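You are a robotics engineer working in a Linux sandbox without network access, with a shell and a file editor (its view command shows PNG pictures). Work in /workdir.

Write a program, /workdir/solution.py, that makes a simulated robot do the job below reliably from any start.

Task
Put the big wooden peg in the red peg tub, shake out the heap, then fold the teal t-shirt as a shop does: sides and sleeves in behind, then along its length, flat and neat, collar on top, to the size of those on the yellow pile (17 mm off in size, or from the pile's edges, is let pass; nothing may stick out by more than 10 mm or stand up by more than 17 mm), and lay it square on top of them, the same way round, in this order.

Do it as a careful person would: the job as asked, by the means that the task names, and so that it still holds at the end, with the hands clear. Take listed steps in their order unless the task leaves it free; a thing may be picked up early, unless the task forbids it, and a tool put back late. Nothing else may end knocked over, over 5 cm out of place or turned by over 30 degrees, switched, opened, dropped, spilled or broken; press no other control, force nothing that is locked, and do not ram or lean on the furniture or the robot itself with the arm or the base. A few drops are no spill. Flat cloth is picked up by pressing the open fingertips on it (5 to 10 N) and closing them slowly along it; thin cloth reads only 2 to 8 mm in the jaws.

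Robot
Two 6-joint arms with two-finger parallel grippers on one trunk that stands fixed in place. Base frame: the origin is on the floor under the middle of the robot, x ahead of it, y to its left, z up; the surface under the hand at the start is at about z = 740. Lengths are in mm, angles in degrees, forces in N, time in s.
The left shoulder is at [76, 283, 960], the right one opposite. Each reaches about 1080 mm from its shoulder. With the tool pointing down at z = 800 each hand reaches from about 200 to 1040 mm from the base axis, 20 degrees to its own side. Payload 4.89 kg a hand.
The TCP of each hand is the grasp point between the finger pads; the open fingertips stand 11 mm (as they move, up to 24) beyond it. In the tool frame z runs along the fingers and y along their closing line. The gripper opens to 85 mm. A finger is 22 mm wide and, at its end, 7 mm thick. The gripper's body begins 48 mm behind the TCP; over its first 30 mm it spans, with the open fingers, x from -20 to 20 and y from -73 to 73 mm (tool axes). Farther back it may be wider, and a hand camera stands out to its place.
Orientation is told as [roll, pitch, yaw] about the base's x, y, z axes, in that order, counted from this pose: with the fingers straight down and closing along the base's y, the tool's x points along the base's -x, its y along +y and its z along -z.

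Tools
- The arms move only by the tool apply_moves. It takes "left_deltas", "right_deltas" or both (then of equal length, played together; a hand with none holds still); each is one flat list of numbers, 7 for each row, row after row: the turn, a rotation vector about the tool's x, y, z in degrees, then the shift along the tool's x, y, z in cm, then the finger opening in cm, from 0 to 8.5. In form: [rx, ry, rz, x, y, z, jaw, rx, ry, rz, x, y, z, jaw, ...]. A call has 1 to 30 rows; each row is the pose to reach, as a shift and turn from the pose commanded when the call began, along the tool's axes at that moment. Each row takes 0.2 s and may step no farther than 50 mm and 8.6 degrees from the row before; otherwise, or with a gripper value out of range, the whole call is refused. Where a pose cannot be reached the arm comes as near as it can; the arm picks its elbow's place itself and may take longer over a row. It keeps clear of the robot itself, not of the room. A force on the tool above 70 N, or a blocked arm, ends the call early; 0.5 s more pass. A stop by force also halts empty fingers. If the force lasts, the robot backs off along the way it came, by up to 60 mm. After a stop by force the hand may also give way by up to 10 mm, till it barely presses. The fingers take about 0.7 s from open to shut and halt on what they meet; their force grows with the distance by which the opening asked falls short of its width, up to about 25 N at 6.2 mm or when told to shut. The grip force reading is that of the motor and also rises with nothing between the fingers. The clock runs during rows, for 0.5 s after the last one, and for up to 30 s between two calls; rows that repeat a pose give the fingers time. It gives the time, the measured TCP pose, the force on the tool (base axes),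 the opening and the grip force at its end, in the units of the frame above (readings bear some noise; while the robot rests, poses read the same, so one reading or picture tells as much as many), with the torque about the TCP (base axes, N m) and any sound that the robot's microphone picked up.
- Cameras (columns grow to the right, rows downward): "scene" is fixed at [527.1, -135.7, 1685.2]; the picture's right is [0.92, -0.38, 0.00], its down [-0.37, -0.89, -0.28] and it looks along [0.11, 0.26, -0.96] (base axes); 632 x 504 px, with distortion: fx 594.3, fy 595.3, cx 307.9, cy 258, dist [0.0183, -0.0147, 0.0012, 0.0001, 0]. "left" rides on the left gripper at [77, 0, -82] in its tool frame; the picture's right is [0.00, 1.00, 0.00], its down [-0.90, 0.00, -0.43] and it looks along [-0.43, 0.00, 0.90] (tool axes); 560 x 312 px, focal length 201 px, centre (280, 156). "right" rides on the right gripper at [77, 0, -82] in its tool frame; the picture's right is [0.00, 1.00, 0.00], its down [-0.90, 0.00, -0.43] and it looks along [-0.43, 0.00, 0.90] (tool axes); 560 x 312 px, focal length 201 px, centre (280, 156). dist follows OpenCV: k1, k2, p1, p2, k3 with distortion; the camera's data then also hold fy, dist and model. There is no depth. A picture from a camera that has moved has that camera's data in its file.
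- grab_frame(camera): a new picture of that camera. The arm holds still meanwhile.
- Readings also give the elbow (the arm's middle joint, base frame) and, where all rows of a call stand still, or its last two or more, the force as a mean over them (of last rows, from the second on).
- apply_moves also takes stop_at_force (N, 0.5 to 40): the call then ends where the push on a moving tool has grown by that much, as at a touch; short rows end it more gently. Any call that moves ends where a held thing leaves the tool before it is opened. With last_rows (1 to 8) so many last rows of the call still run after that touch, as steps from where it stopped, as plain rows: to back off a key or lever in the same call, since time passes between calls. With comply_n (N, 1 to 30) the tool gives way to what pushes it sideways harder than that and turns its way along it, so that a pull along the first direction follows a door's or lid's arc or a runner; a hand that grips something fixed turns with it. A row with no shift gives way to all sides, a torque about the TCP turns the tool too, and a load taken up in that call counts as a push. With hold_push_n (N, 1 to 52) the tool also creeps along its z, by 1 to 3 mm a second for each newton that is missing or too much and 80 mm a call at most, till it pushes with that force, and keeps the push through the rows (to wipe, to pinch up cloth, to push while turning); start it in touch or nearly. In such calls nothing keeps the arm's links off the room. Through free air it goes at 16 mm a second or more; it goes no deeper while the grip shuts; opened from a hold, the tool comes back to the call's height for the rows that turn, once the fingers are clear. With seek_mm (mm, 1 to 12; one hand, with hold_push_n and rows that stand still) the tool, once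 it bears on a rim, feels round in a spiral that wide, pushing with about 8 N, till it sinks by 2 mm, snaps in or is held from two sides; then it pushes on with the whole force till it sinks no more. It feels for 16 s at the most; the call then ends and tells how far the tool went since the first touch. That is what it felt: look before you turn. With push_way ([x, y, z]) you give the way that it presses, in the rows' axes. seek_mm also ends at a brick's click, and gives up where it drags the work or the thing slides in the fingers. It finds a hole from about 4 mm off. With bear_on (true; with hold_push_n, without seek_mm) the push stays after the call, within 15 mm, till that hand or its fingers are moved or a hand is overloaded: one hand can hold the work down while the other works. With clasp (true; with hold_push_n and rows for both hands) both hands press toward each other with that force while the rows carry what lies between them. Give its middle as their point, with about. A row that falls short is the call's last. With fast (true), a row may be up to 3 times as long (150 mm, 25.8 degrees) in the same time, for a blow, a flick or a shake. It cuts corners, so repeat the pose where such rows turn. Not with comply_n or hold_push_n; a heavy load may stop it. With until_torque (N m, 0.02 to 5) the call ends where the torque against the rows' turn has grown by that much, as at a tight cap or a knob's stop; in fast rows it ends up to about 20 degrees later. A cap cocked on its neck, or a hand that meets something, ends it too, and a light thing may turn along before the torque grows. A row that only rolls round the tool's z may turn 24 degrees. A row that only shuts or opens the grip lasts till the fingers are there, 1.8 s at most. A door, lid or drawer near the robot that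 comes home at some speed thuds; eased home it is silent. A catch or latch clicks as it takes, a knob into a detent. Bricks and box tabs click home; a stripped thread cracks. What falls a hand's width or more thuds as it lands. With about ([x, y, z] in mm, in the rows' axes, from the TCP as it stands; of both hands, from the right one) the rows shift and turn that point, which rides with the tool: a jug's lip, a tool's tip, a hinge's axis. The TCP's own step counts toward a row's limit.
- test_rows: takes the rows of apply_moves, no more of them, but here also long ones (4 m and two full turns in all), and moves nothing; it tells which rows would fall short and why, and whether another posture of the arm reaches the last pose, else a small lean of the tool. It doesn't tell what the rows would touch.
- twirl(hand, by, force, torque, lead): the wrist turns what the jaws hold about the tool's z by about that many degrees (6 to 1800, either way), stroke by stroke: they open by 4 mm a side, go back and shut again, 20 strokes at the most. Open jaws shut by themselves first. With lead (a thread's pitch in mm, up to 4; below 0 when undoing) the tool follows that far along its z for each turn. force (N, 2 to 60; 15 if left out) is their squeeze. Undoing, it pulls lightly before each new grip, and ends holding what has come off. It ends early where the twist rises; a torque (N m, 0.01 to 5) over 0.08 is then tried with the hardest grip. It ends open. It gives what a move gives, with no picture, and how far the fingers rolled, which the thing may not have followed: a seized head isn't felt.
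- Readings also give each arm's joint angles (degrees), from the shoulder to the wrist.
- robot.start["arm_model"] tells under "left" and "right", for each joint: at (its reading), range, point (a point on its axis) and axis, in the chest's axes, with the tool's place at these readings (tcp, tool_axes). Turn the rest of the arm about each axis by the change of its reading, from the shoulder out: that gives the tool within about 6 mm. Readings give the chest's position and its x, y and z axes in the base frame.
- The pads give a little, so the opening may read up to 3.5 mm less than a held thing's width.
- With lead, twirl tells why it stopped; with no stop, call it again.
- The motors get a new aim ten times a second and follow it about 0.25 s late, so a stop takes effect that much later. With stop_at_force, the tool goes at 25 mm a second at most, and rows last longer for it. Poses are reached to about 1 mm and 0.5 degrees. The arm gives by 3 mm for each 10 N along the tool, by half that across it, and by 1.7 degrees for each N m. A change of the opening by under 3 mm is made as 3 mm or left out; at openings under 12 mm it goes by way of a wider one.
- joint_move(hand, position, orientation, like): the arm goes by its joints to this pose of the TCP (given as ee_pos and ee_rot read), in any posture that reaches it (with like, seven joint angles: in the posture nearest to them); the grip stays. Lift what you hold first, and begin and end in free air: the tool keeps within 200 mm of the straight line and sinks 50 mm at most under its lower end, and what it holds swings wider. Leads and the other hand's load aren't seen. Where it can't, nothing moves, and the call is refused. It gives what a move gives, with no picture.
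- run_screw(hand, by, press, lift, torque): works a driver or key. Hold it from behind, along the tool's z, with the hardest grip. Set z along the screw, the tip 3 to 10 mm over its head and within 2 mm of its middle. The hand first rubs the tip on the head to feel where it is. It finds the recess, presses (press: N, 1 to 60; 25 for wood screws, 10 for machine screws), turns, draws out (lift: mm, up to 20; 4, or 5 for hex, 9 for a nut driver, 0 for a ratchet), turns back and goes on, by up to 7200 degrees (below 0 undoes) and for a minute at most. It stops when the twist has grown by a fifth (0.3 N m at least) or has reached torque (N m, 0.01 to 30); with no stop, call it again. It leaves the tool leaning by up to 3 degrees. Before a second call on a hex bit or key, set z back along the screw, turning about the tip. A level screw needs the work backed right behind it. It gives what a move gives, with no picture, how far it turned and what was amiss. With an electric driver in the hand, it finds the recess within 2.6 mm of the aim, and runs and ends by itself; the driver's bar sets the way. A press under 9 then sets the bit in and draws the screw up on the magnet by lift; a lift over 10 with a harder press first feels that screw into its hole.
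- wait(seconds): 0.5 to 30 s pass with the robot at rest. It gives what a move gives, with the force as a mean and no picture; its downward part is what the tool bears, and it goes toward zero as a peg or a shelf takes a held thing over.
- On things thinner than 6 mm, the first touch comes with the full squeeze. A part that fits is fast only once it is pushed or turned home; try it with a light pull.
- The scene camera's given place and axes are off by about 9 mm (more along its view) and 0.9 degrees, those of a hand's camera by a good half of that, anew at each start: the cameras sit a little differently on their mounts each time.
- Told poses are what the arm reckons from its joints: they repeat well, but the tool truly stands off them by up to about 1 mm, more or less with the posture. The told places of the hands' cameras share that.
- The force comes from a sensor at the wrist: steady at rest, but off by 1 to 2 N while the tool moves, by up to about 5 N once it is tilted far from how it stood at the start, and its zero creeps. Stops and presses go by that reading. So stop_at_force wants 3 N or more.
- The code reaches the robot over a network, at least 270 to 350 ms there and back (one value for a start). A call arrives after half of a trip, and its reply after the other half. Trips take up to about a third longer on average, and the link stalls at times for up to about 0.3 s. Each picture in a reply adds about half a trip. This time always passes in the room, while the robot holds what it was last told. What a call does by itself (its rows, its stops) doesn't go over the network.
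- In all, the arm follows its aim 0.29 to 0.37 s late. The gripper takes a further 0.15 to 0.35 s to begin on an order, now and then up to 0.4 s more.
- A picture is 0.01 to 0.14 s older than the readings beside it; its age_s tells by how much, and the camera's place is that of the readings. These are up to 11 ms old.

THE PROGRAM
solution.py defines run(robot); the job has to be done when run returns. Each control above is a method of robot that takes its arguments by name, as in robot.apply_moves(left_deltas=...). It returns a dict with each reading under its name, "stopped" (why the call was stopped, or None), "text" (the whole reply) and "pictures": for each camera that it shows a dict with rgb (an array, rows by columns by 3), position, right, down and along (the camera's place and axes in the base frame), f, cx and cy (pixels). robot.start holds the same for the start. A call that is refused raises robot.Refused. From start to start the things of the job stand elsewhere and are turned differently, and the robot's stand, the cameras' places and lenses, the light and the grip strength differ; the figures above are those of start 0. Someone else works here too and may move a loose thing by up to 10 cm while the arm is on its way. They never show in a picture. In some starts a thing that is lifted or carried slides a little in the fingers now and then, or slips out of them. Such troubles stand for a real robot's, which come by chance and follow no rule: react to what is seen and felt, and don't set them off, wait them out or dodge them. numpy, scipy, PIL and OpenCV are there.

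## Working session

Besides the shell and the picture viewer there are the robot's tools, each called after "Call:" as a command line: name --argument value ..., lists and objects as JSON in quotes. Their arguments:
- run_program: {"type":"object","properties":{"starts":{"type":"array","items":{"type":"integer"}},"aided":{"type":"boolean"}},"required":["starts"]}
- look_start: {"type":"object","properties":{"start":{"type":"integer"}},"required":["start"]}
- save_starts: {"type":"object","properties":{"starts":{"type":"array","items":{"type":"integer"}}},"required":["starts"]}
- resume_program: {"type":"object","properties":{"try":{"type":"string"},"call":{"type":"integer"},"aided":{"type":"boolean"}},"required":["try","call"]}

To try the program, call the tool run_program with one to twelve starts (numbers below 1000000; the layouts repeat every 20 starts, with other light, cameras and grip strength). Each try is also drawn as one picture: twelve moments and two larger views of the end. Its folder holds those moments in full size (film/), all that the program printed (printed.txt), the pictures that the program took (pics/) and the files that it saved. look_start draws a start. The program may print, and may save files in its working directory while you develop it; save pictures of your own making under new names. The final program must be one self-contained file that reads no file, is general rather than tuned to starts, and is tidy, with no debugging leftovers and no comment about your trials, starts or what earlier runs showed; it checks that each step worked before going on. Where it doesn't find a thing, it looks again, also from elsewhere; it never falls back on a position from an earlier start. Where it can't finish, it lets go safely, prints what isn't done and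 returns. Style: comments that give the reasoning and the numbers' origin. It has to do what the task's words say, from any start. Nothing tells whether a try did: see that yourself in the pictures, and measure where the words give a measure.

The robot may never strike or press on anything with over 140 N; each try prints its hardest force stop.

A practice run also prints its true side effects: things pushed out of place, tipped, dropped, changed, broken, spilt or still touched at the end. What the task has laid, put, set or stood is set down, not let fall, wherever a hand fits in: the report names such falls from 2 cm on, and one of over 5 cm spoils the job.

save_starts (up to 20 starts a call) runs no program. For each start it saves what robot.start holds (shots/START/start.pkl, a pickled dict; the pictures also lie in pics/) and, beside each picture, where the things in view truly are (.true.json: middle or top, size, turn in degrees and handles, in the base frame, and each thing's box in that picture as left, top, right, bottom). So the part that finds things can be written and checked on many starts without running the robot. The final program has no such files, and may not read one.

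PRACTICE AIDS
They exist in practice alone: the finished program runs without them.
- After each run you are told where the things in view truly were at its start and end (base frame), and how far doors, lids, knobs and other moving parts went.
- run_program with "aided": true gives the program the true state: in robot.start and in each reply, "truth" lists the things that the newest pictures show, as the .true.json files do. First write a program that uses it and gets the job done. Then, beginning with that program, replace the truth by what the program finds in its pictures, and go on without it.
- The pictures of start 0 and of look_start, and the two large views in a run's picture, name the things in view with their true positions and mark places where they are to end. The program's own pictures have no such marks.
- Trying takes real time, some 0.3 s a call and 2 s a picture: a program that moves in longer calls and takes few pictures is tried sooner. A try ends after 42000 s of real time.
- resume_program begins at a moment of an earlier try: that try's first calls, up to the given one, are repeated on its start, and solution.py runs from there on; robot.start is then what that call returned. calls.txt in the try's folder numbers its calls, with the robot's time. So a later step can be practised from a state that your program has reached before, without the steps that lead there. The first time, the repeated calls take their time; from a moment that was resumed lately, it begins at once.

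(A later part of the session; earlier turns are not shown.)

View /workdir/v/a.png

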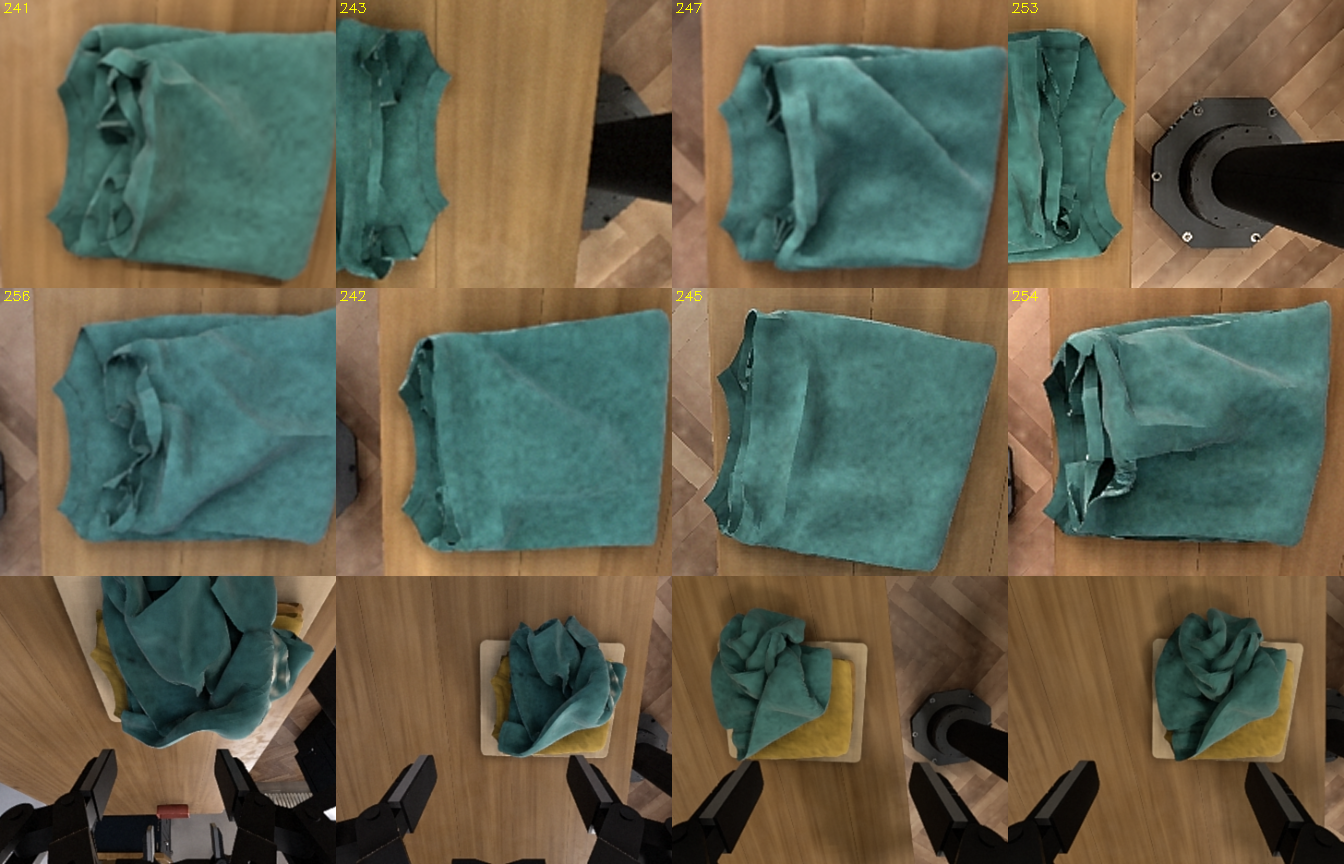

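```bash
cd /workdir; wc -l dev/*.py; cat dev/job.py
```

```text
    22 dev/a.py
     6 dev/asheet.py
   107 dev/base.py
   137 dev/camera.py
   121 dev/cloth.py
   315 dev/core.py
    64 dev/devtools.py
   123 dev/dry.py
    15 dev/dry5.py
    17 dev/dry6.py
    27 dev/e1.py
    51 dev/e2.py
    54 dev/e3.py
   136 dev/e5.py
   166 dev/e6.py
    34 dev/e7.py
    34 dev/fake.py
   157 dev/find.py
    31 dev/hm.py
    13 dev/hp.py
    25 dev/hs.py
   749 dev/job.py
     3 dev/known.py
    16 dev/last.py
    52 dev/lib0.py
    19 dev/maps.py
    22 dev/montage.py
    31 dev/off.py
    15 dev/pk.py
    10 dev/seq.py
     3 dev/sheet.py
    13 dev/t_bias.py
     9 dev/t_cal.py
    21 dev/t_cloth.py
    10 dev/t_col.py
    25 dev/t_find.py
    14 dev/t_heap.py
    17 dev/t_ik.py
    11 dev/t_peg.py
    32 dev/t_plan.py
    15 dev/t_reach.py
    20 dev/t_room.py
     7 dev/t_st.py
    16 dev/t_sun.py
    22 dev/t_tub.py
    13 dev/t_two.py
     7 dev/variant.py
  2827 total


# ---------------------------------------------------------------- the job

@dataclass(frozen=True)
class Grip:
    """Where cloth is pinched: the inner finger stays at spot, the outer one comes in from outward."""
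    spot: np.ndarray
    outward: np.ndarray
    jaw: float
    near: float                              # the yaw to keep near to
    turn: float = 0.0                        # how far the hand will turn with the cloth
    step: float = 0.0                        # how much higher the inner finger rests than the outer one
    most: float = 135.0                      # the largest yaw, either way


@dataclass(frozen=True)
class Span:
    """Both hands holding one edge of the cloth; facing is square to it, with the left hand on the left."""
    middle: np.ndarray
    facing: float
    half: float
    yaw: dict                                # of each hand, counted from facing

    @classmethod
    def of(cls, poses, facing=0.0):
        across = (poses["left"].tip - poses["right"].tip)[:2]
        facing += wrap(bearing(across) - 90 - facing)
        return cls((poses["left"].tip + poses["right"].tip)[:2] / 2, facing, np.linalg.norm(across) / 2,
                   {hand: pose.yaw - facing for hand, pose in poses.items()})

    def poses(self, middle, z, facing=None, lean=0.0):
        facing = self.facing if facing is None else facing
        return keep_apart({hand: Pose(at(middle + left_of(heading(facing)) * SIDE[hand] * self.half, z),
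                                      float(np.clip(facing + self.yaw[hand], -140, 140)), heading(facing) * lean, 0.0)
                           for hand in HANDS})


def inner_tip(pose, outward):
    """Where the inner finger ends; shut on cloth, the fingers stay some 4 mm apart."""
    return pose.tip - pose.axes[:, 1] * math.copysign(max(pose.jaw, 4) / 2, pose.axes[:2, 1] @ outward)


def closing(pose, outward, jaw, tilt=None):
    """A pinching pose shut to that opening, and tilted that far outward, with its inner finger in the same place."""
    lean = pose.lean if tilt is None else pose.lean - outward * (tilt + pose.lean @ outward)
    shut = pose.but(jaw=min(jaw, pose.jaw), lean=lean)
    return shut.shifted(*(inner_tip(pose, outward) - inner_tip(shut, outward)))


def arc(starts, ends):
    """Legs that take pinched cloth over to the end poses.

    An arc 0.7 as high as a half circle leaves the flap slack, so that the rest is not dragged.
    """
    ways = {hand: np.linalg.norm((end.tip - starts[hand].tip)[:2]) for hand, end in ends.items()}
    return [{hand: starts[hand].toward(end, t).but(
        tip=starts[hand].toward(end, (1 - math.cos(math.pi * t)) / 2).tip + vec(0, 0, 0.35 * ways[hand] * math.sin(math.pi * t)),
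        jaw=0.0) for hand, end in ends.items()} for t in np.linspace(0, 1, 1 + max(7, round(max(ways.values()) / 20)))[1:]]


# Poses of the left hand (x, y, height over the table, yaw, lean); the right hand mirrors them.
# The first four turn the cameras widely, which their calibration needs.
SURVEY = [(600, 330, 300, 80, (0, -10)), (560, 260, 360, 0, (-10, 0)),
          (620, 200, 210, -45, (-15, 10)), (620, 200, 320, -90, (0, 0))]
OTHER_VIEWS = [(560, 160, 380, 0, (-10, 0)), (520, 420, 300, 0, (-10, 0)), (760, 260, 380, 0, (5, 0))]
CLOTH_IN_JAWS = 0.4                          # cloth reads 1 to 8 mm, empty jaws 0


class Job:
    def __init__(self, robot):
        self.robot, self.arms = robot, Arms(robot)
        self.mount = {hand: np.zeros(6) for hand in HANDS}
        self.table = 740.0                   # as told; felt before it matters
        self.edge = self.tub = self.pile = self.peg = self.heap = self.bench = None

    # ------------------------------------------------------------ looking and feeling

    def picture(self, hand):
        data = self.robot.grab_frame(camera=hand)["pictures"][hand]
        keep(self, hand, data)  # DEV
        return Picture.of(data, self.arms.gap(hand)).corrected(self.mount[hand])

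    def overview(self, x, y, height, yaw, lean):
        self.arms.travel({hand: Pose(vec(x, SIDE[hand] * y, self.table + height), SIDE[hand] * yaw,
                                     vec(lean[0], SIDE[hand] * lean[1])) for hand in HANDS})
        return [self.picture(hand) for hand in HANDS]

    def search(self, name, find, pictures=()):
        """What find makes of the pictures, or else of new ones from elsewhere."""
        for view in (None, *OTHER_VIEWS):
            found = find(self.overview(*view) if view else pictures) if view or pictures else None
            if found is not None:
                return found
        raise Failed(f"the {name} is nowhere to be seen")

    def whole_table(self, height, step=3.0):
        return Grid(self.edge.place(300, 0), (290, 720), self.table + height, step, self.edge.axis)

    def aside(self, hand, spot):
        """Where a hand waits while the other one works at spot."""
        y = SIDE[hand] * max(SIDE[hand] * spot[1] + 400, 150)
        return Pose(vec(520, y, self.table + 230), float(np.clip(self.arms.pose[hand].yaw, -90, 90)))

    def look_down(self, hand, spot, height, yaw):
        """A picture from straight above spot. Leaning back by 12 degrees puts the fingers out of its way."""
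        pose = Pose(np.zeros(3), yaw, -12 * heading(yaw))
        pose = pose.but(tip=at(spot, self.table + height) - pose.axes @ (CAMERA_ON_TOOL - vec(0, 0, TIP)))
        self.arms.travel({hand: pose, OTHER[hand]: self.aside(OTHER[hand], spot)})
        return [self.picture(hand)]

    def feel_height(self, hand, spot, above):
        """The height of the surface at spot, felt with shut fingers from a height that is surely above it."""
        pose = Pose(at(spot, above), self.arms.pose[hand].yaw, jaw=0.0)
        self.arms.travel({hand: pose.shifted(0, 0, 50), OTHER[hand]: self.aside(OTHER[hand], spot)}, {hand: pose})
        self.arms.move({hand: pose.shifted(0, 0, -75)}, step=5, stop_at_force=4)
        touched, height = self.arms.reply["stopped"], self.arms.pose[hand].tip[2]
        self.arms.move({hand: pose.shifted(0, 0, 50)})
        if not touched:
            raise Failed("nothing is felt where a surface was seen")
        return height

    def survey(self):
        """Calibrates the hand cameras, finds all things and feels the table's and the pile's height."""
        shots = [(hand, Picture.of(self.robot.start["pictures"][hand], self.arms.gap(hand))) for hand in HANDS]
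        for view in SURVEY:
            shots += zip(HANDS, self.overview(*view))
        self.mount = calibrate(shots, self.table)
        pictures = [picture.corrected(self.mount[hand]) for hand, picture in shots]
        self.edge = find_front_edge(pictures, self.table)
        self.tub = self.search("tub", self.tub_in, pictures)
        self.pile = self.search("yellow pile", self.pile_in, pictures)
        self.peg = self.search("peg", self.peg_in, pictures)
        self.heap = self.search("teal shirt", self.shirt_in, pictures)
        spots = np.array([at(self.edge.place(u, v), 0) for u in range(50, 201, 25) for v in range(0, 351, 25)])
        room = np.min([box.distance(spots) for box in (self.tub, self.pile, self.peg, self.heap)], axis=0)
        # The lower of two places counts, in case that something lies at one.
        first = spots[np.argmax(room)]
        second = spots[np.argmax(np.minimum(room, np.linalg.norm(spots - first, axis=1) / 2))]
        self.table = min([self.feel_height("left", spot, self.table + 35) for spot in (first, second)])
        # Folded cloth has hollows, so the higher of two places counts.
        self.pile = replace(self.pile, top=max(self.feel_height("right", self.pile.place(u, u), self.table + 80) for u in (-35, 35)))
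        self.measure_pile()
        log("survey", self.table, self.edge, self.tub, self.pile, self.peg)  # DEV

    def tub_in(self, pictures):
        return find_box(pictures, self.whole_table(30), is_red, 4000)

    def pile_in(self, pictures):
        return find_box(pictures, self.whole_table(40), is_yellow, 15000)

    def shirt_in(self, pictures):
        return find_box(pictures, self.whole_table(20), is_teal, 8000)

    def peg_in(self, pictures, near=None):
        grid = self.whole_table(PEG_HEIGHT, 2.0) if near is None else Grid(near, (170, 170), self.table + PEG_HEIGHT, 1.5)
        score, peg = find_peg(pictures, grid, self.board)
        return peg if score > 0.46 else None          # a peg scores 0.53 to 0.76, anything else under 0.39

    def measure_pile(self):
        """Looks closely at the top shirt of the pile; its outline is widest 10 mm under its top."""
        top = self.pile.top
        for _ in range(3):
            pictures = self.look_down("right", self.pile.centre, 360, wrist_yaw(bearing(self.pile.axis) + 90, 90))
            seen = find_box(pictures, Grid(self.pile.centre, (280, 280), top - 10, 1.0), is_yellow, 15000)
            seen = seen or self.search("yellow pile", self.pile_in)
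            centred = np.linalg.norm(seen.centre - self.pile.centre) < 20
            self.pile = replace(seen, top=top)
            if centred:
                self.pile = collar_end(pictures, self.pile)
                return
        raise Failed("the yellow pile cannot be made out")

    # ------------------------------------------------------------ the peg

    def look_at_tub(self, hand):
        """Measures the tub's rim, 40 mm high; tells whether something wooden lies in it."""
        for _ in range(3):
            yaw = wrist_yaw(bearing(self.tub.axis), self.arms.pose[hand].yaw)
            pictures = self.look_down(hand, self.tub.centre, 270, yaw)
            seen = find_box(pictures, Grid(self.tub.centre, (220, 220), self.table + 38, 1.0), is_red, 4000)
            seen = seen or self.search("tub", self.tub_in)
            centred = np.linalg.norm(seen.centre - self.tub.centre) < 20
            self.tub = replace(seen, top=self.table + 40)
            if centred:
                inside = Grid(seen.centre, (seen.length / 2 - 8, seen.width / 2 - 8), self.table + 25, 1.0, seen.axis)
                wood = largest_patch(is_wood(top_view(pictures, inside)[0])).sum()
                log("in tub", wood, self.tub)  # DEV
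                return wood > PEG_LENGTH * PEG_WIDTH / 3
        raise Failed("the tub cannot be made out")

    def take_peg(self, hand):
        """Grips the peg across its middle; tells whether the hand has it."""
        yaw = wrist_yaw(bearing(self.peg.axis), self.arms.pose[hand].yaw)
        peg = self.peg_in(self.look_down(hand, self.peg.centre, 240, yaw), self.peg.centre)
        self.peg = peg or self.search("peg", self.peg_in)
        if peg is None:
            return False
        # A last look from just above, for the peg may have been moved while the hand came.
        grip = Pose(at(peg.centre, self.table + 2), wrist_yaw(bearing(peg.axis), yaw), jaw=50.0)
        self.arms.move({hand: grip.shifted(0, 0, 55)})
        again = self.peg_in([self.picture(hand)], peg.centre)
        if again is None or np.linalg.norm(again.centre - peg.centre) > 8 or abs(again.axis @ peg.axis) < 0.98:
            self.peg = again or peg
            self.arms.move({hand: grip.shifted(0, 0, 130)})
            return False
        self.arms.move({hand: grip.shifted(0, 0, PEG_HEIGHT + 6)})
        self.arms.move({hand: grip}, step=6, stop_at_force=5)
        if self.arms.pose[hand].tip[2] < self.table + 7:
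            self.arms.move({hand: grip.but(jaw=0.0)})
            if abs(self.arms.gap(hand) - PEG_WIDTH) < 6:
                return True
        self.arms.move({hand: grip.shifted(0, 0, 10)}, {hand: grip.shifted(0, 0, 130)})
        return False

    def set_peg_down(self, hand):
        """Carries the peg low over the rim and lowers it till it bears on the tub's floor."""
        for _ in range(3):
            yaw = wrist_yaw(bearing(self.tub.axis), self.arms.pose[hand].yaw)
            here, over = self.arms.pose[hand], Pose(at(self.tub.centre, self.tub.top + 22), yaw, jaw=0.0)
            self.arms.move({hand: here.but(tip=at(here.tip, over.tip[2]))}, {hand: over})
            if self.arms.gap(hand) < 6:
                break
            self.arms.move({hand: over.but(tip=at(over.tip, self.table))}, step=6, stop_at_force=4)
            if self.arms.pose[hand].tip[2] < self.table + 25:
                break
            # Stopped on the rim: the tub is no longer where it was seen.
            self.arms.move({hand: over.shifted(*(55 * heading(yaw)), 70).but(lean=-12 * heading(yaw))})
            seen = find_box([self.picture(hand)], Grid(self.tub.centre, (220, 220), self.table + 38, 1.0), is_red, 4000)
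            self.tub = replace(seen or self.tub, top=self.tub.top)
        else:
            raise Failed("the peg does not go into the tub")
        opened = self.arms.pose[hand].but(jaw=PEG_WIDTH + 12)
        self.arms.move({hand: opened})
        self.arms.move({hand: opened.but(tip=at(opened.tip, self.table + 130))})

    def peg_to_tub(self):
        hand = "left" if self.tub.centre[1] + self.peg.centre[1] > 0 else "right"
        self.look_at_tub(hand)
        for _ in range(7):
            if any(self.take_peg(hand) for _ in range(3)):
                self.set_peg_down(hand)
                if self.look_at_tub(hand):
                    return
        raise Failed("the peg is not in the tub")

    # ------------------------------------------------------------ handling cloth

    @property
    def board(self):
        """The board under the pile; it shows by up to 30 mm all round and is 10 mm thick."""
        return replace(self.pile, length=self.pile.length + 60, width=self.pile.width + 60, top=self.table + 10)

    @property
    def obstacles(self):
        return [self.tub, replace(self.pile, length=self.pile.length + 12, width=self.pile.width + 12), self.board]

    def choose_bench(self):
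        """The frame in which the shirt is to lie, collar near: with room round its sleeves, and in reach."""
        outline = ((20, 140), (60, 200), (108, 235), (170, 195), (230, 165), (300, 165), (370, 165), (435, 165))
< truncated lines 310-549 >
... outward) in plan.items())
        return cost, plan, legs

    def side_spot(self, cloth, shirt, side, start, end, bite=24):
        """Where to pinch the outermost cloth between two values of u, as (u, distance from the middle line)."""
        v = cloth.edge(shirt, side, start, end)[1] - bite
        along = np.arange(start, end + 1, 2.0)
        return np.mean(along[cloth.covers(shirt.place(along[:, None], side * v))]), v

    def fold_side(self, cloth, shirt, side, half):
        """Folds a side in with both hands, at the sleeve and near the hem, so that it turns over in one piece.

        Where the arms have no room for that, they take the sleeve farther in and the side farther from the hem.
        """
        outward = side * left_of(shirt.axis)
        best = (np.inf, None, None)
        for extra, bite, u in ((0, 24, LOWER), (1500, 24, LOWER - 30), (2500, 50, LOWER), (4000, 50, LOWER - 30), (7000, 70, LOWER - 45)):
            for far in HANDS if best[0] > extra else ():
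                spots = {far: self.side_spot(cloth, shirt, side, u - 10, u + 10),
                         OTHER[far]: self.side_spot(cloth, shirt, side, 45, 185, bite)}
                cost, plan, legs = self.plan_fold(
                    {hand: Grip(shirt.place(u, side * v), outward, 36, 0.0) for hand, (u, v) in spots.items()},
                    {hand: at(shirt.place(u, side * (2 * half - v)), self.table + (16 if hand == far else 22))
                     for hand, (u, v) in spots.items()}, 30 * outward)
                best = min(best, (cost + extra, plan, legs), key=lambda entry: entry[0])
        _, plan, legs = best
        log("fold side", side, np.round(best[0]), round(half), plan and [(h[0], np.round(shirt.local(p.tip)), round(p.yaw), np.round(p.lean), np.round(legs[-1][h].lean)) for h, (p, _) in plan.items()])  # DEV
        if plan and self.pinch(plan):
            self.carry(*legs)
            self.let_go(HANDS, -14 * outward, jaw=26.0, rise=18.0)

    def fold_in(self, cloth, shirt, hand, start, end, half):
        """Folds the outermost cloth between two values of u in with one hand, about a line that far from the middle."""
        side = SIDE[hand]
        outward = side * left_of(shirt.axis)
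        u, v = self.side_spot(cloth, shirt, side, start, end)
        plan = self.plan_pinch({hand: Grip(shirt.place(u, side * v), outward, 36, 0.0)},
                               turns=(0, 15, -15, 30, -30, 50, -50, 80, -80))
        if self.pinch(plan, clear_of=shirt.centre):
            log("fold in", hand, round(u), round(v), round(2 * half - v))  # DEV
            goal = at(shirt.place(u, side * (2 * half - v)), self.table + (16 if u > 200 else 22))
            self.carry(*arc(self.arms.pose, {hand: self.arms.pose[hand].but(tip=goal, lean=30 * outward)}))
            self.let_go([hand], -14 * outward, jaw=26.0, rise=18.0)

    def look_again(self, shirt):
        """The partly folded shirt's outline, and its frame moved along with the collar."""
        cloth = self.look_at_shirt(shirt.place(215, 0), 380, 18)
        neck = cloth.neck(shirt)
        shirt = shirt if neck is None or np.linalg.norm(neck - shirt.centre) > 15 else replace(shirt, centre=neck)
        profile(cloth, shirt)  # DEV
        return cloth, shirt

    def fold_sides(self, cloth, shirt):
        """Folds the sides and sleeves onto the back; gives the strip's outline and frame."""
        half = self.pile.width / 2 - SIDE_IN
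        stage(self, "sides")  # DEV
        for hand in FIRST:
            self.fold_side(cloth, shirt, SIDE[hand], half)
            cloth, shirt = self.look_again(shirt)
            for start, end in ((45, 185), (LOWER - 10, LOWER + 10)) * 2:
                if cloth.edge(shirt, SIDE[hand], start, end)[1] > half + 35:
                    self.fold_in(cloth, shirt, hand, start, end, half)
                    cloth, shirt = self.look_again(shirt)
            # The second side makes up for what the first one is off.
            folded = cloth.sides(shirt, range(50, 211, 20))[HANDS.index(hand)].mean()
            half += np.clip(half - 2 - folded, -10, 10)
        if max(cloth.edge(shirt, side, 0, 500)[1] for side in (1, -1)) > self.pile.width / 2 + SLACK:
            raise Mishap("the sides do not stay folded")
        return cloth, cloth.centred(shirt, 50, 400)

    def fold_across(self, cloth, strip):
        """Folds the hem onto the shoulders; gives the packet's outline and frame."""
        stage(self, "across")  # DEV
        length = self.pile.length - CROSS_IN
        # Both layers of the body and of the flap read 2.7 mm or more; less will do only in the last attempt.
        for bite, least in ((26, 2.2), (34, 2.2), (34, 1.2)):
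            left, right = cloth.sides(strip, [cloth.end(strip, 0) - 35])[:, 0]
            grips, goals = {}, {}
            for hand in HANDS:
                v = SIDE[hand] * np.clip((left + right) / 2 - 24, 52, 70)
                u = cloth.end(strip, (left - right) / 2 + v) - bite
                grips[hand] = Grip(strip.place(u, (left - right) / 2 + v), strip.axis, bite + 12, -SIDE[hand] * 90)
                # The fold's round takes up 20 mm of cloth.
                goals[hand] = at(strip.place(2 * length - u + 20, v - SIDE[hand] * HEM_SLACK), self.table + 26)
            if self.pinch(self.plan_pinch(grips), least=least):
                break
            cloth = self.look_at_shirt(strip.place(215, 0), 380, 18)
        else:
            raise Mishap("the hem cannot be pinched")
        ends = {hand: pose.but(tip=goals[hand], lean=40 * strip.axis) for hand, pose in self.arms.pose.items()}
        self.carry(*path_apart(arc(self.arms.pose, ends), self.arms.pose))
        self.let_go(HANDS, -32 * strip.axis)
        cloth = self.look_at_shirt(strip.place(115, 0), 380, 24)
        profile(cloth, strip)  # DEV
        packet = replace(cloth.centred(strip, 50, length - 20), length=cloth.end(strip, 0))
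        relief(self, strip, "packet", (20, 100, 180))  # DEV
        return cloth, packet

    def plan_shoulders(self, grips):
        """Pinches for one hand after the other, the first leaning out of the second's way; as hand -> (pose, outward)."""
        options = {hand: [option for option in self.grip_poses(hand, grips[hand], (0, 10, -10, 20, -20, 30, -30))
                          if self.is_clear(hand, closing(*option[1:], 0.0, ROOMY).but(yaw=option[1].yaw - 4 * SIDE[hand]))]
                   for hand in HANDS}
        choices = sorted(product(options["left"], options["right"]), key=lambda choice: sum(option[0] ** 2 for option in choice))
        for choice in choices:
            plan = {hand: option[1:] for hand, option in zip(HANDS, choice)}
            for first, second in (HANDS, HANDS[::-1]):
                if all(arm_clearance({first: closing(*plan[first], 0.0, ROOMY), second: pose}) > ARM_GAP - 4
                       for pose in (plan[second][0], plan[second][0].shifted(0, 0, 40), closing(*plan[second], 0.0, 20))):
                    return {first: plan[first], second: plan[second]}
        raise Mishap("the hands cannot get at the shoulders")

    def pinch_stack(self, hand, pose, outward):
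        """Pinches all layers of the packet's edge.

        The inner finger holds the stack down. The hand tilts more and more as it shuts, so that the outer
        finger keeps just over the table and pushes the lowest layers up into the jaws as well.
        """
        self.arms.move({hand: pose.shifted(0, 0, 42)}, {hand: pose.shifted(0, 0, 8)})
        self.arms.play({hand: [self.arms.pose[hand]] * 7}, hold_push_n=PUSH)
        pose, felt = self.arms.pose[hand], self.arms.measured(hand, pose)
        # The fingers swing on links: wide open they are 13 mm shorter than shut.
        height = inner_tip(felt, outward)[2] + 13 * ((pose.jaw - 12) / 73) ** 2 - self.table
        feel(self, hand, outward, "pressed %.1f" % height)  # DEV
        jaws = [*np.arange(pose.jaw, 11, -4), 8.0]
        tilts = [min(math.degrees(math.asin(np.clip(height - CLEAR, 0, 12) / (jaw + 7))), TILT, 6 * (k + 1) - pose.lean @ outward)
                 for k, jaw in enumerate(jaws)]
        poses = [closing(pose, outward, jaw, tilt) for jaw, tilt in zip(jaws, tilts)]
        # The jaws begin two rows later than the arm, so they are told two rows earlier.
        rows = [pose.but(jaw=jaw) for pose, jaw in zip([poses[0]] * 3 + poses + poses[-1:], [jaws[0], *jaws[:-1]] + [0.0] * 4)]
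        self.arms.play({hand: rows}, hold_push_n=PUSH)
        feel(self, hand, outward, "shut")  # DEV
        self.arms.move({hand: closing(self.arms.pose[hand], outward, 0.0, ROOMY).shifted(0, 0, 4)})
        feel(self, hand, outward, "leant", True)  # DEV
        return self.arms.gap(hand) > 1.5

    def lay_on_pile(self, cloth, packet):
        """Takes the packet by its shoulders, turns it face up in the air and draws it onto the pile from the near edge.

        Held from its sides, all layers keep their lengths and the collar stays free.
        """
        stage(self, "pile")  # DEV
        grips = {hand: Grip(packet.place(HOLD, SIDE[hand] * (edge - BITE)), heading(bearing(packet.axis) + SIDE[hand] * (180 - PHI)),
                            (BITE + 11 + 11 * math.cos(math.radians(PHI))) / math.sin(math.radians(PHI)), -SIDE[hand] * (90 + PHI), step=DIP, most=195)
                 for hand, edge in zip(HANDS, cloth.sides(packet, [HOLD])[:, 0])}
        plan = self.plan_shoulders(grips)
        log("shoulders", [(h[0], np.round(packet.local(p.tip)), round(p.yaw), np.round(p.lean)) for h, (p, _) in plan.items()])  # DEV
        self.arms.travel({hand: pose.shifted(*(outward * wait), 90).but(yaw=float(np.clip(pose.yaw, -most, most)))
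                          for (hand, (pose, outward)), (wait, most) in zip(plan.items(), ((0, 180), (130, 140)))})
        if not all(self.pinch_stack(hand, *plan[hand]) for hand in plan):
            raise Mishap("the shoulders cannot be pinched")
        pile, held = self.pile, dict(self.arms.pose)
        hang = packet.length - HOLD + 10

        def poses(frame, u, z, roll, wider=0.0):
            """Both hands at u in a frame, with the packet turned over by that share of half a turn."""
            result = {}
            for hand, pose in held.items():
                slant = -SIDE[hand] * (pose.yaw - bearing(packet.axis)) - 90
                way = heading(bearing(frame.axis) - SIDE[hand] * (slant + roll * (180 - 2 * slant)))
                result[hand] = Pose(at(frame.place(u, packet.local(pose.tip)[1] + wider * SIDE[hand]), z),
                                    bearing(frame.axis) - SIDE[hand] * (90 + slant * (1 - 2 * roll)), (ROOMY + (LEAN - ROOMY) * math.sin(math.pi * roll) + 4 * roll) * way, 0.0)
            return result

        end = packet.length / 2 - HOLD
        near = end - hang - DRAG
        self.carry(*path_apart([poses(packet, HOLD + 30, self.table + 70, 0.15),
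                                poses(packet, HOLD + 95, self.table + hang - 20, 0.4),
                                poses(packet, HOLD + 115, pile.top + hang + 25, 0.5)], held), step=28)
        half = Span.of(held).half
        wider = self.stretch(bearing(packet.axis), 2 * half + 50, 2.0).half - half
        log("wider %.1f" % wider)  # DEV
        peek(self, "hang")  # DEV
        self.carry(*path_apart([poses(pile, near, pile.top + hang + 25, 0.5, wider)], self.arms.pose), step=28)
        self.carry(*path_apart([poses(pile, near, pile.top + hang - 5, 0.5, wider),
                                poses(pile, near + 0.45 * hang, pile.top + 0.62 * hang, 0.75, wider),
                                poses(pile, end - DRAG - 15, pile.top + 42, 0.95, wider),
                                poses(pile, end, pile.top + 20, 1.0, wider)], self.arms.pose), step=20)
        peek(self, "laid")  # DEV
        opened = {hand: pose.but(jaw=30.0) for hand, pose in self.arms.pose.items()}
        self.arms.move(opened)
        self.arms.move(*[{hand: pose.shifted(*(out * SIDE[hand] * left_of(pile.axis)), up) for hand, pose in opened.items()}
                         for out, up in (((45, 0), (60, 40), (60, 110)), ((40, 35), (55, 110)))[RELEASE]], step=20)

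    def smooth(self, u):
        """Strokes the top layer from the middle to both sides at once, so that the packet stays in place."""
        pile = self.pile

        def poses(v, z, forward=0.0):
            return {hand: Pose(at(pile.place(u + forward, SIDE[hand] * v), pile.top + z), bearing(pile.axis) - SIDE[hand] * 90,
                               -30 * SIDE[hand] * left_of(pile.axis), 30.0) for hand in HANDS}

        self.arms.travel(keep_apart(poses(42, 80)), keep_apart(poses(42, 14)))
        legs = path_apart([poses(v, 14, FORWARD * (v - 42) / 36) for v in (42, 42, 42, 42, *range(48, 79, 6))], self.arms.pose)
        self.arms.move(*legs, hold_push_n=STROKE)
        say(self, "smoothed")  # DEV
        self.arms.move({hand: pose.shifted(0, 0, 90) for hand, pose in self.arms.pose.items()}, step=20)

    def look_at_packet(self):
        """The packet on the pile, each corner seen from nearly straight above."""
        pile = self.pile
        yaw = wrist_yaw(bearing(pile.axis) + 90, 90)
        pictures = [self.look_down("right", pile.place(u, v), pile.top - self.table + 320, yaw)[0]
                    for u, v in ((-90, -60), (90, -60), (90, 60), (-90, 60))]
        return Cloth(pictures, Grid(pile.centre, (200, 180), pile.top + 14, 1.0, pile.axis))

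    def check_on_pile(self):
        stage(self, "first")  # DEV
        verdict(self, self.look_at_packet(), "FIRST")  # DEV
        self.smooth(42)
        stage(self, "check")  # DEV
        cloth = self.look_at_packet()
        final(self, cloth)  # DEV

    def fold_and_stack(self):
        self.choose_bench()
        spot = self.heap.centre
        for _ in range(FOLDINGS):
            try:
                cloth, shirt = self.shake_out(spot)
                cloth, shirt = self.fold_sides(cloth, shirt)
                packet = self.fold_across(cloth, shirt)
                self.measure_pile()
                self.lay_on_pile(*packet)
                self.check_on_pile()
                return
            except Mishap as mishap:
                log("MISHAP", mishap)  # DEV
                trouble = mishap
                self.put_down()
                spot = self.bench.place(200, 0)
        raise Failed(str(trouble))

    def withdraw(self):
        self.put_down()
        self.arms.travel({hand: Pose(vec(480, SIDE[hand] * 330, self.table + 320), self.arms.pose[hand].yaw) for hand in HANDS})


def run(robot):
    job = Job(robot)
    begin(job)  # DEV
    undone = ["put the peg in the tub", "fold the shirt and lay it on the pile"]
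    try:
        job.survey()
        for step in (job.peg_to_tub, job.fold_and_stack):
            step()
            undone.pop(0)
    except (Failed, robot.Refused) as trouble:
        print(f"Not done: {'; '.join(undone)} ({trouble}).")
    job.withdraw()
```

```bash
cd /workdir; sed -n 305,555p dev/job.py
```

```text
            if self.is_clear(hand, pose):
                options.append((abs(lean) + 1.5 * abs(turn), pose, outward))
        return sorted(options, key=lambda option: option[0])

    def plan_pinch(self, grips, turns=(0, 10, -10, 20, -20, 30, -30, 45, -45)):
        """The cheapest poses for the grips that keep the arms apart, as hand -> (pose, outward); or None."""
        choices = sorted(product(*(self.grip_poses(hand, grip, turns) for hand, grip in grips.items())),
                         key=lambda choice: sum(option[0] ** 2 for option in choice))
        for choice in choices[:3000]:
            plan = {hand: option[1:] for hand, option in zip(grips, choice)}
            if len(plan) == 1 or all(
                    arm_clearance({hand: closing(*plan[hand], jaw) for hand in HANDS}) > ARM_GAP for jaw in (85.0, 0.0)):
                return plan
        return None

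    def pinch(self, plan, above=70, clear_of=None, least=CLOTH_IN_JAWS):
        """Presses the open fingers on the cloth with 7 N and shuts them along it; tells whether all hands hold it.

        If only one hand pinches, the other waits clear of the place where it will go.
        """
        if plan is None:
            raise Mishap("the hands cannot get at the cloth")
        poses = {hand: pose for hand, (pose, _) in plan.items()}
        idle = {hand: self.aside(hand, clear_of) for hand in HANDS if hand not in plan}
        # Where one arm passes over the other, it has to come down later.
        hovers = [{hand: within_reach(hand, pose.shifted(0, 0, above + extra)) for (hand, pose), extra in zip(poses.items(), extras)}
                  for extras in ((0, 0), (50, -25), (-25, 50))]
        hover = max(hovers, key=lambda hover: min(arm_clearance({**idle, **hover}), ARM_GAP))
        self.arms.travel({**idle, **hover}, {hand: pose.shifted(0, 0, 6) for hand, pose in poses.items()})
        if all(np.linalg.norm(self.arms.pose[hand].tip - pose.tip) < 16 for hand, pose in poses.items()):
            rows = {}
            for hand, (pose, outward) in plan.items():
                jaws = [pose.jaw] * 2 + list(np.arange(pose.jaw - 8, 11, -8)) + [0.0] * 2
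                rows[hand] = [closing(pose, outward, jaw) for jaw in jaws]
            self.arms.play(rows, hold_push_n=7)
            say(self, "pinched")  # DEV
            if all(least < self.arms.gap(hand) < 16 for hand in plan):
                return True
        self.let_go(plan, vec(0, 0))
        return False

    def carry(self, *legs, **options):
        """Moves with cloth in the hands, and checks that it stays there."""
        self.arms.move(*legs, **options)
        say(self, "carried")  # DEV
        for hand, goal in legs[-1].items():
            if self.arms.gap(hand) < CLOTH_IN_JAWS:
                raise Mishap("the cloth slipped out of a hand")
            if not options.get("stop_at_force") and np.linalg.norm(self.arms.pose[hand].tip - goal.tip) > 35:
                raise Mishap("an arm was held up")

    def let_go(self, hands, wipe, jaw=30.0, rise=3.0):
        """Opens the fingers a little, strokes the end that they held flat along wipe, and lifts them."""
        opened = {hand: self.arms.pose[hand].but(jaw=jaw) for hand in hands}
        self.arms.move(opened)
        legs = [{hand: pose.shifted(*(share * wipe), height) for hand, pose in opened.items()}
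                for share, height in ((1, rise), (1.3, 45), (1.3, 90))]
        self.arms.move(*(path_apart(legs, opened) if len(opened) == 2 else legs), step=23)

    def stretch(self, facing, most, step):
        """Draws the hands apart till the edge between them is taut, and eases it again."""
        span, poses = Span.of(self.arms.pose, facing), dict(self.arms.pose)
        across = left_of(heading(span.facing))
        self.carry({hand: pose.shifted(*(across * SIDE[hand] * max(most / 2 - span.half, 1)), 0) for hand, pose in poses.items()},
                   step=step, stop_at_force=4)
        span = Span.of(self.arms.pose, facing)
        log("taut at", round(2 * span.half))  # DEV
        return replace(span, half=span.half - step)

    def shake(self, span, middle, low, high):
        """Shakes the hanging shirt twice, up and down; each turning point is given twice, as fast rows cut corners."""
        down, up = (span.poses(middle, self.table + height) for height in (low, high))
        self.carry(down, up, up, down, down, up, up, down, down, step=140, turn=24, fast=True)

    def put_down(self):
        """Lays whatever cloth the hands still hold on the table, and frees them."""
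        holding = [hand for hand in HANDS if self.arms.pose[hand].jaw == 0 and self.arms.gap(hand) > CLOTH_IN_JAWS]
        if holding and max(self.arms.pose[hand].tip[2] for hand in holding) > self.table + 110:
            height = max(self.arms.pose[hand].tip[2] for hand in holding)
            for u, z in ((60, max(height, self.table + 200)), (330, self.table + 20)):
                spot = self.bench.place(u, 0)
                if len(holding) == 2:
                    self.arms.move(Span.of(self.arms.pose).poses(spot, z, 0.0))
                else:
                    hand, = holding
                    self.arms.travel({hand: Pose(at(spot, z), self.arms.pose[hand].yaw, jaw=0.0),
                                      OTHER[hand]: self.aside(OTHER[hand], spot)})
        low = [hand for hand in HANDS if self.arms.pose[hand].tip[2] < self.table + 140]
        if low:
            self.let_go(low, vec(0, 0))

    # ------------------------------------------------------------ shaking out

    def spread_by_corners(self, pairs, skip):
        """Shakes the shirt by two far corners, the sleeves if it can, and lays it out from right to left.

        That bares the hem. Lying crosswise, it then needs just a quarter turn, whichever face is up.
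        """
        plans = []
        for pair in pairs:
            left, right = sorted(pair, key=lambda corner: -corner[0] @ heading(70))
            turn = wrap(-bearing(left[0] - right[0]))
            plan = self.plan_pinch({hand: Grip(place - 21 * outward, outward, 34, -SIDE[hand] * 45, turn)
                                    for hand, (place, outward, _) in zip(HANDS, (left, right))},
                                   turns=(0, 20, -20, 45, -45))
            plans += [plan] if plan else []
            if len(plans) > skip:
                break
        if not self.pinch(plans[-1] if plans else None, above=140):
            return
        span = Span.of(self.arms.pose, -45.0)
        # The hem, 330 mm under the sleeves, is to land wholly on the table and within 1000 mm of the left shoulder.
        x = max(self.edge.centre[0] + 170, 640)
        landing = vec(x, max(self.bench.centre[1] - 160, SHOULDER[1] - math.sqrt(1000 ** 2 - (x + SLEEVE_SPAN / 2 - SHOULDER[0]) ** 2)))
        aloft = vec(630, landing[1])
        self.carry({hand: pose.shifted(0, 0, 130) for hand, pose in self.arms.pose.items()},
                   *[span.poses(span.middle + share * (aloft - span.middle), self.table + 180 + 200 * share,
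                                span.facing + share * (-90 - span.facing)) for share in (0.33, 0.67, 1.0)])
        span = self.stretch(-90.0, SLEEVE_SPAN + 30, 5.0)
        self.shake(span, aloft, 370, 480)
        self.carry(*[span.poses(landing + vec(0, y), self.table + height)
                     for y, height in ((0, 360), (0, 310), (90, 213), (190, 117), (290, 20))])
        self.let_go(HANDS, vec(0, 0), jaw=50.0)

    def plan_hem(self, hem, face_up):
        """A pinch at both ends of the hem, if the wrists can turn the shirt's face away from the robot from there."""
        facing = bearing(hem.axis if face_up else -hem.axis)
        across = left_of(heading(facing))
        grips = {hand: Grip(hem.centre + across * SIDE[hand] * (hem.width / 2 - 15) + 20 * hem.axis, -hem.axis, 32,
                            facing - SIDE[hand] * 90, -facing) for hand in HANDS}
        return self.plan_pinch(grips) if abs(facing) < 125 else None

    def spread_by_hem(self, plan, hem, face_up):
        """Shakes the shirt by its hem and draws it up over the table's edge, which smooths it: face down, collar near."""
        if not self.pinch(plan):
            return
        span = Span.of(self.arms.pose, bearing(hem.axis if face_up else -hem.axis))
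        square, middle = bearing(self.bench.axis), self.edge.local(self.bench.centre)[1]
        place = lambda u: self.edge.place(u, middle)
        lifted = hem.place(90, 0)
        brush = not face_up
        self.carry(span.poses(lifted, self.table + 190),
                   *[span.poses(lifted + share * (place(200 if brush else 20) - lifted), self.table + 380 + 85 * share,
                                span.facing + share * (square - span.facing)) for share in np.linspace(0, 1, 5)])
        span = self.stretch(square, BODY_WIDTH + 10, 2.5)
        if brush:
            self.carry(*[span.poses(place(u), self.table + height, square)
                         for u, height in ((200, 400), (90, 250), (-50, 190), (-50, 300), (10, 460))])
        self.shake(span, place(10), 460, 550)
        # The collar's tips trail the fingers by 402 mm.
        end = self.edge.local(self.bench.centre)[0] + 402
        self.carry(*[span.poses(place(u), self.table + height, square)
                     for u, height in ((-60, 460), (-60, 140), (40, 60), (end - 60, 35), (end, 10))])
        self.let_go(HANDS, 35 * self.bench.axis, rise=0.0)

    def shake_out(self, spot):
        """Shakes the shirt till it lies flat and face down on the bench; gives its outline and frame."""
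        blind, to_collar = 0, vec(0, 0)
        for _ in range(ROUNDS):
            stage(self, "spread")  # DEV
            cloth = self.look_at_shirt(spot)
            hem = cloth.hem(to_collar)
            shirt = hem and cloth.flat_shirt(hem)
            if shirt and shirt.axis @ self.bench.axis > 0.97 and np.linalg.norm(shirt.centre - self.bench.centre) < 70:
                return cloth, shirt
            log("hem", hem, "print", cloth.print_area)  # DEV
            plan = hem and self.plan_hem(hem, cloth.face_up)
            try:
                if plan:
                    self.spread_by_hem(plan, hem, cloth.face_up)
                    to_collar = -self.bench.axis
                else:
                    self.spread_by_corners(cloth.corner_pairs(hem), blind % 3)
                    blind, to_collar = blind + 1, vec(0, 1)
            except Mishap as mishap:
                log("MISHAP", mishap)  # DEV
                self.put_down()
            spot = self.bench.place(200, 0)
        raise Failed("the shirt does not come to lie flat")

    # ------------------------------------------------------------ folding

    def plan_fold(self, grips, goals, lean):
        """A pinch with both hands and the way over to the goals, as (cost, pinch, legs); the cost is infinite if there is none.

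        The hands roll over with the cloth by lean, as far as the arms have room for that.
        """
        plan = self.plan_pinch(grips)
        if plan is None:
            return np.inf, None, None
        starts = {hand: closing(*plan[hand], 0.0) for hand in HANDS}
        legs = path_apart(arc(starts, {hand: pose.but(tip=goals[hand], lean=lean) for hand, pose in starts.items()}), starts)
        if min(map(arm_clearance, legs)) < ARM_GAP - 4 or not all(self.is_clear(*end) for end in legs[-1].items()):
            return np.inf, None, None
        cost = sum(pose.lean @ pose.lean + 3 * wrap(bearing(outward) - bearing(grips[hand].outward)) ** 2
                   + np.sum((legs[-1][hand].lean - lean) ** 2) for hand, (pose, outward) in plan.items())
        return cost, plan, legs

    def side_spot(self, cloth, shirt, side, start, end, bite=24):
        """Where to pinch the outermost cloth between two values of u, as (u, distance from the middle line)."""
        v = cloth.edge(shirt, side, start, end)[1] - bite
        along = np.arange(start, end + 1, 2.0)
        return np.mean(along[cloth.covers(shirt.place(along[:, None], side * v))]), v

    def fold_side(self, cloth, shirt, side, half):
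        """Folds a side in with both hands, at the sleeve and near the hem, so that it turns over in one piece.

        Where the arms have no room for that, they take the sleeve farther in and the side farther from the hem.
        """
        outward = side * left_of(shirt.axis)
        best = (np.inf, None, None)
        for extra, bite, u in ((0, 24, LOWER), (1500, 24, LOWER - 30), (2500, 50, LOWER), (4000, 50, LOWER - 30), (7000, 70, LOWER - 45)):
            for far in HANDS if best[0] > extra else ():
                spots = {far: self.side_spot(cloth, shirt, side, u - 10, u + 10),
                         OTHER[far]: self.side_spot(cloth, shirt, side, 45, 185, bite)}
                cost, plan, legs = self.plan_fold(
                    {hand: Grip(shirt.place(u, side * v), outward, 36, 0.0) for hand, (u, v) in spots.items()},
                    {hand: at(shirt.place(u, side * (2 * half - v)), self.table + (16 if hand == far else 22))
                     for hand, (u, v) in spots.items()}, 30 * outward)
                best = min(best, (cost + extra, plan, legs), key=lambda entry: entry[0])
        _, plan, legs = best
        log("fold side", side, np.round(best[0]), round(half), plan and [(h[0], np.round(shirt.local(p.tip)), round(p.yaw), np.round(p.lean), np.round(legs[-1][h].lean)) for h, (p, _) in plan.items()])  # DEV
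        if plan and self.pinch(plan):
            self.carry(*legs)
            self.let_go(HANDS, -14 * outward, jaw=26.0, rise=18.0)

    def fold_in(self, cloth, shirt, hand, start, end, half):
        """Folds the outermost cloth between two values of u in with one hand, about a line that far from the middle."""
        side = SIDE[hand]
        outward = side * left_of(shirt.axis)
        u, v = self.side_spot(cloth, shirt, side, start, end)
        plan = self.plan_pinch({hand: Grip(shirt.place(u, side * v), outward, 36, 0.0)},
                               turns=(0, 15, -15, 30, -30, 50, -50, 80, -80))
        if self.pinch(plan, clear_of=shirt.centre):
            log("fold in", hand, round(u), round(v), round(2 * half - v))  # DEV
            goal = at(shirt.place(u, side * (2 * half - v)), self.table + (16 if u > 200 else 22))
            self.carry(*arc(self.arms.pose, {hand: self.arms.pose[hand].but(tip=goal, lean=30 * outward)}))
            self.let_go([hand], -14 * outward, jaw=26.0, rise=18.0)

    def look_again(self, shirt):
        """The partly folded shirt's outline, and its frame moved along with the collar."""
        cloth = self.look_at_shirt(shirt.place(215, 0), 380, 18)
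        neck = cloth.neck(shirt)
        shirt = shirt if neck is None or np.linalg.norm(neck - shirt.centre) > 15 else replace(shirt, centre=neck)
        profile(cloth, shirt)  # DEV
        return cloth, shirt

    def fold_sides(self, cloth, shirt):
        """Folds the sides and sleeves onto the back; gives the strip's outline and frame."""
        half = self.pile.width / 2 - SIDE_IN
        stage(self, "sides")  # DEV
```

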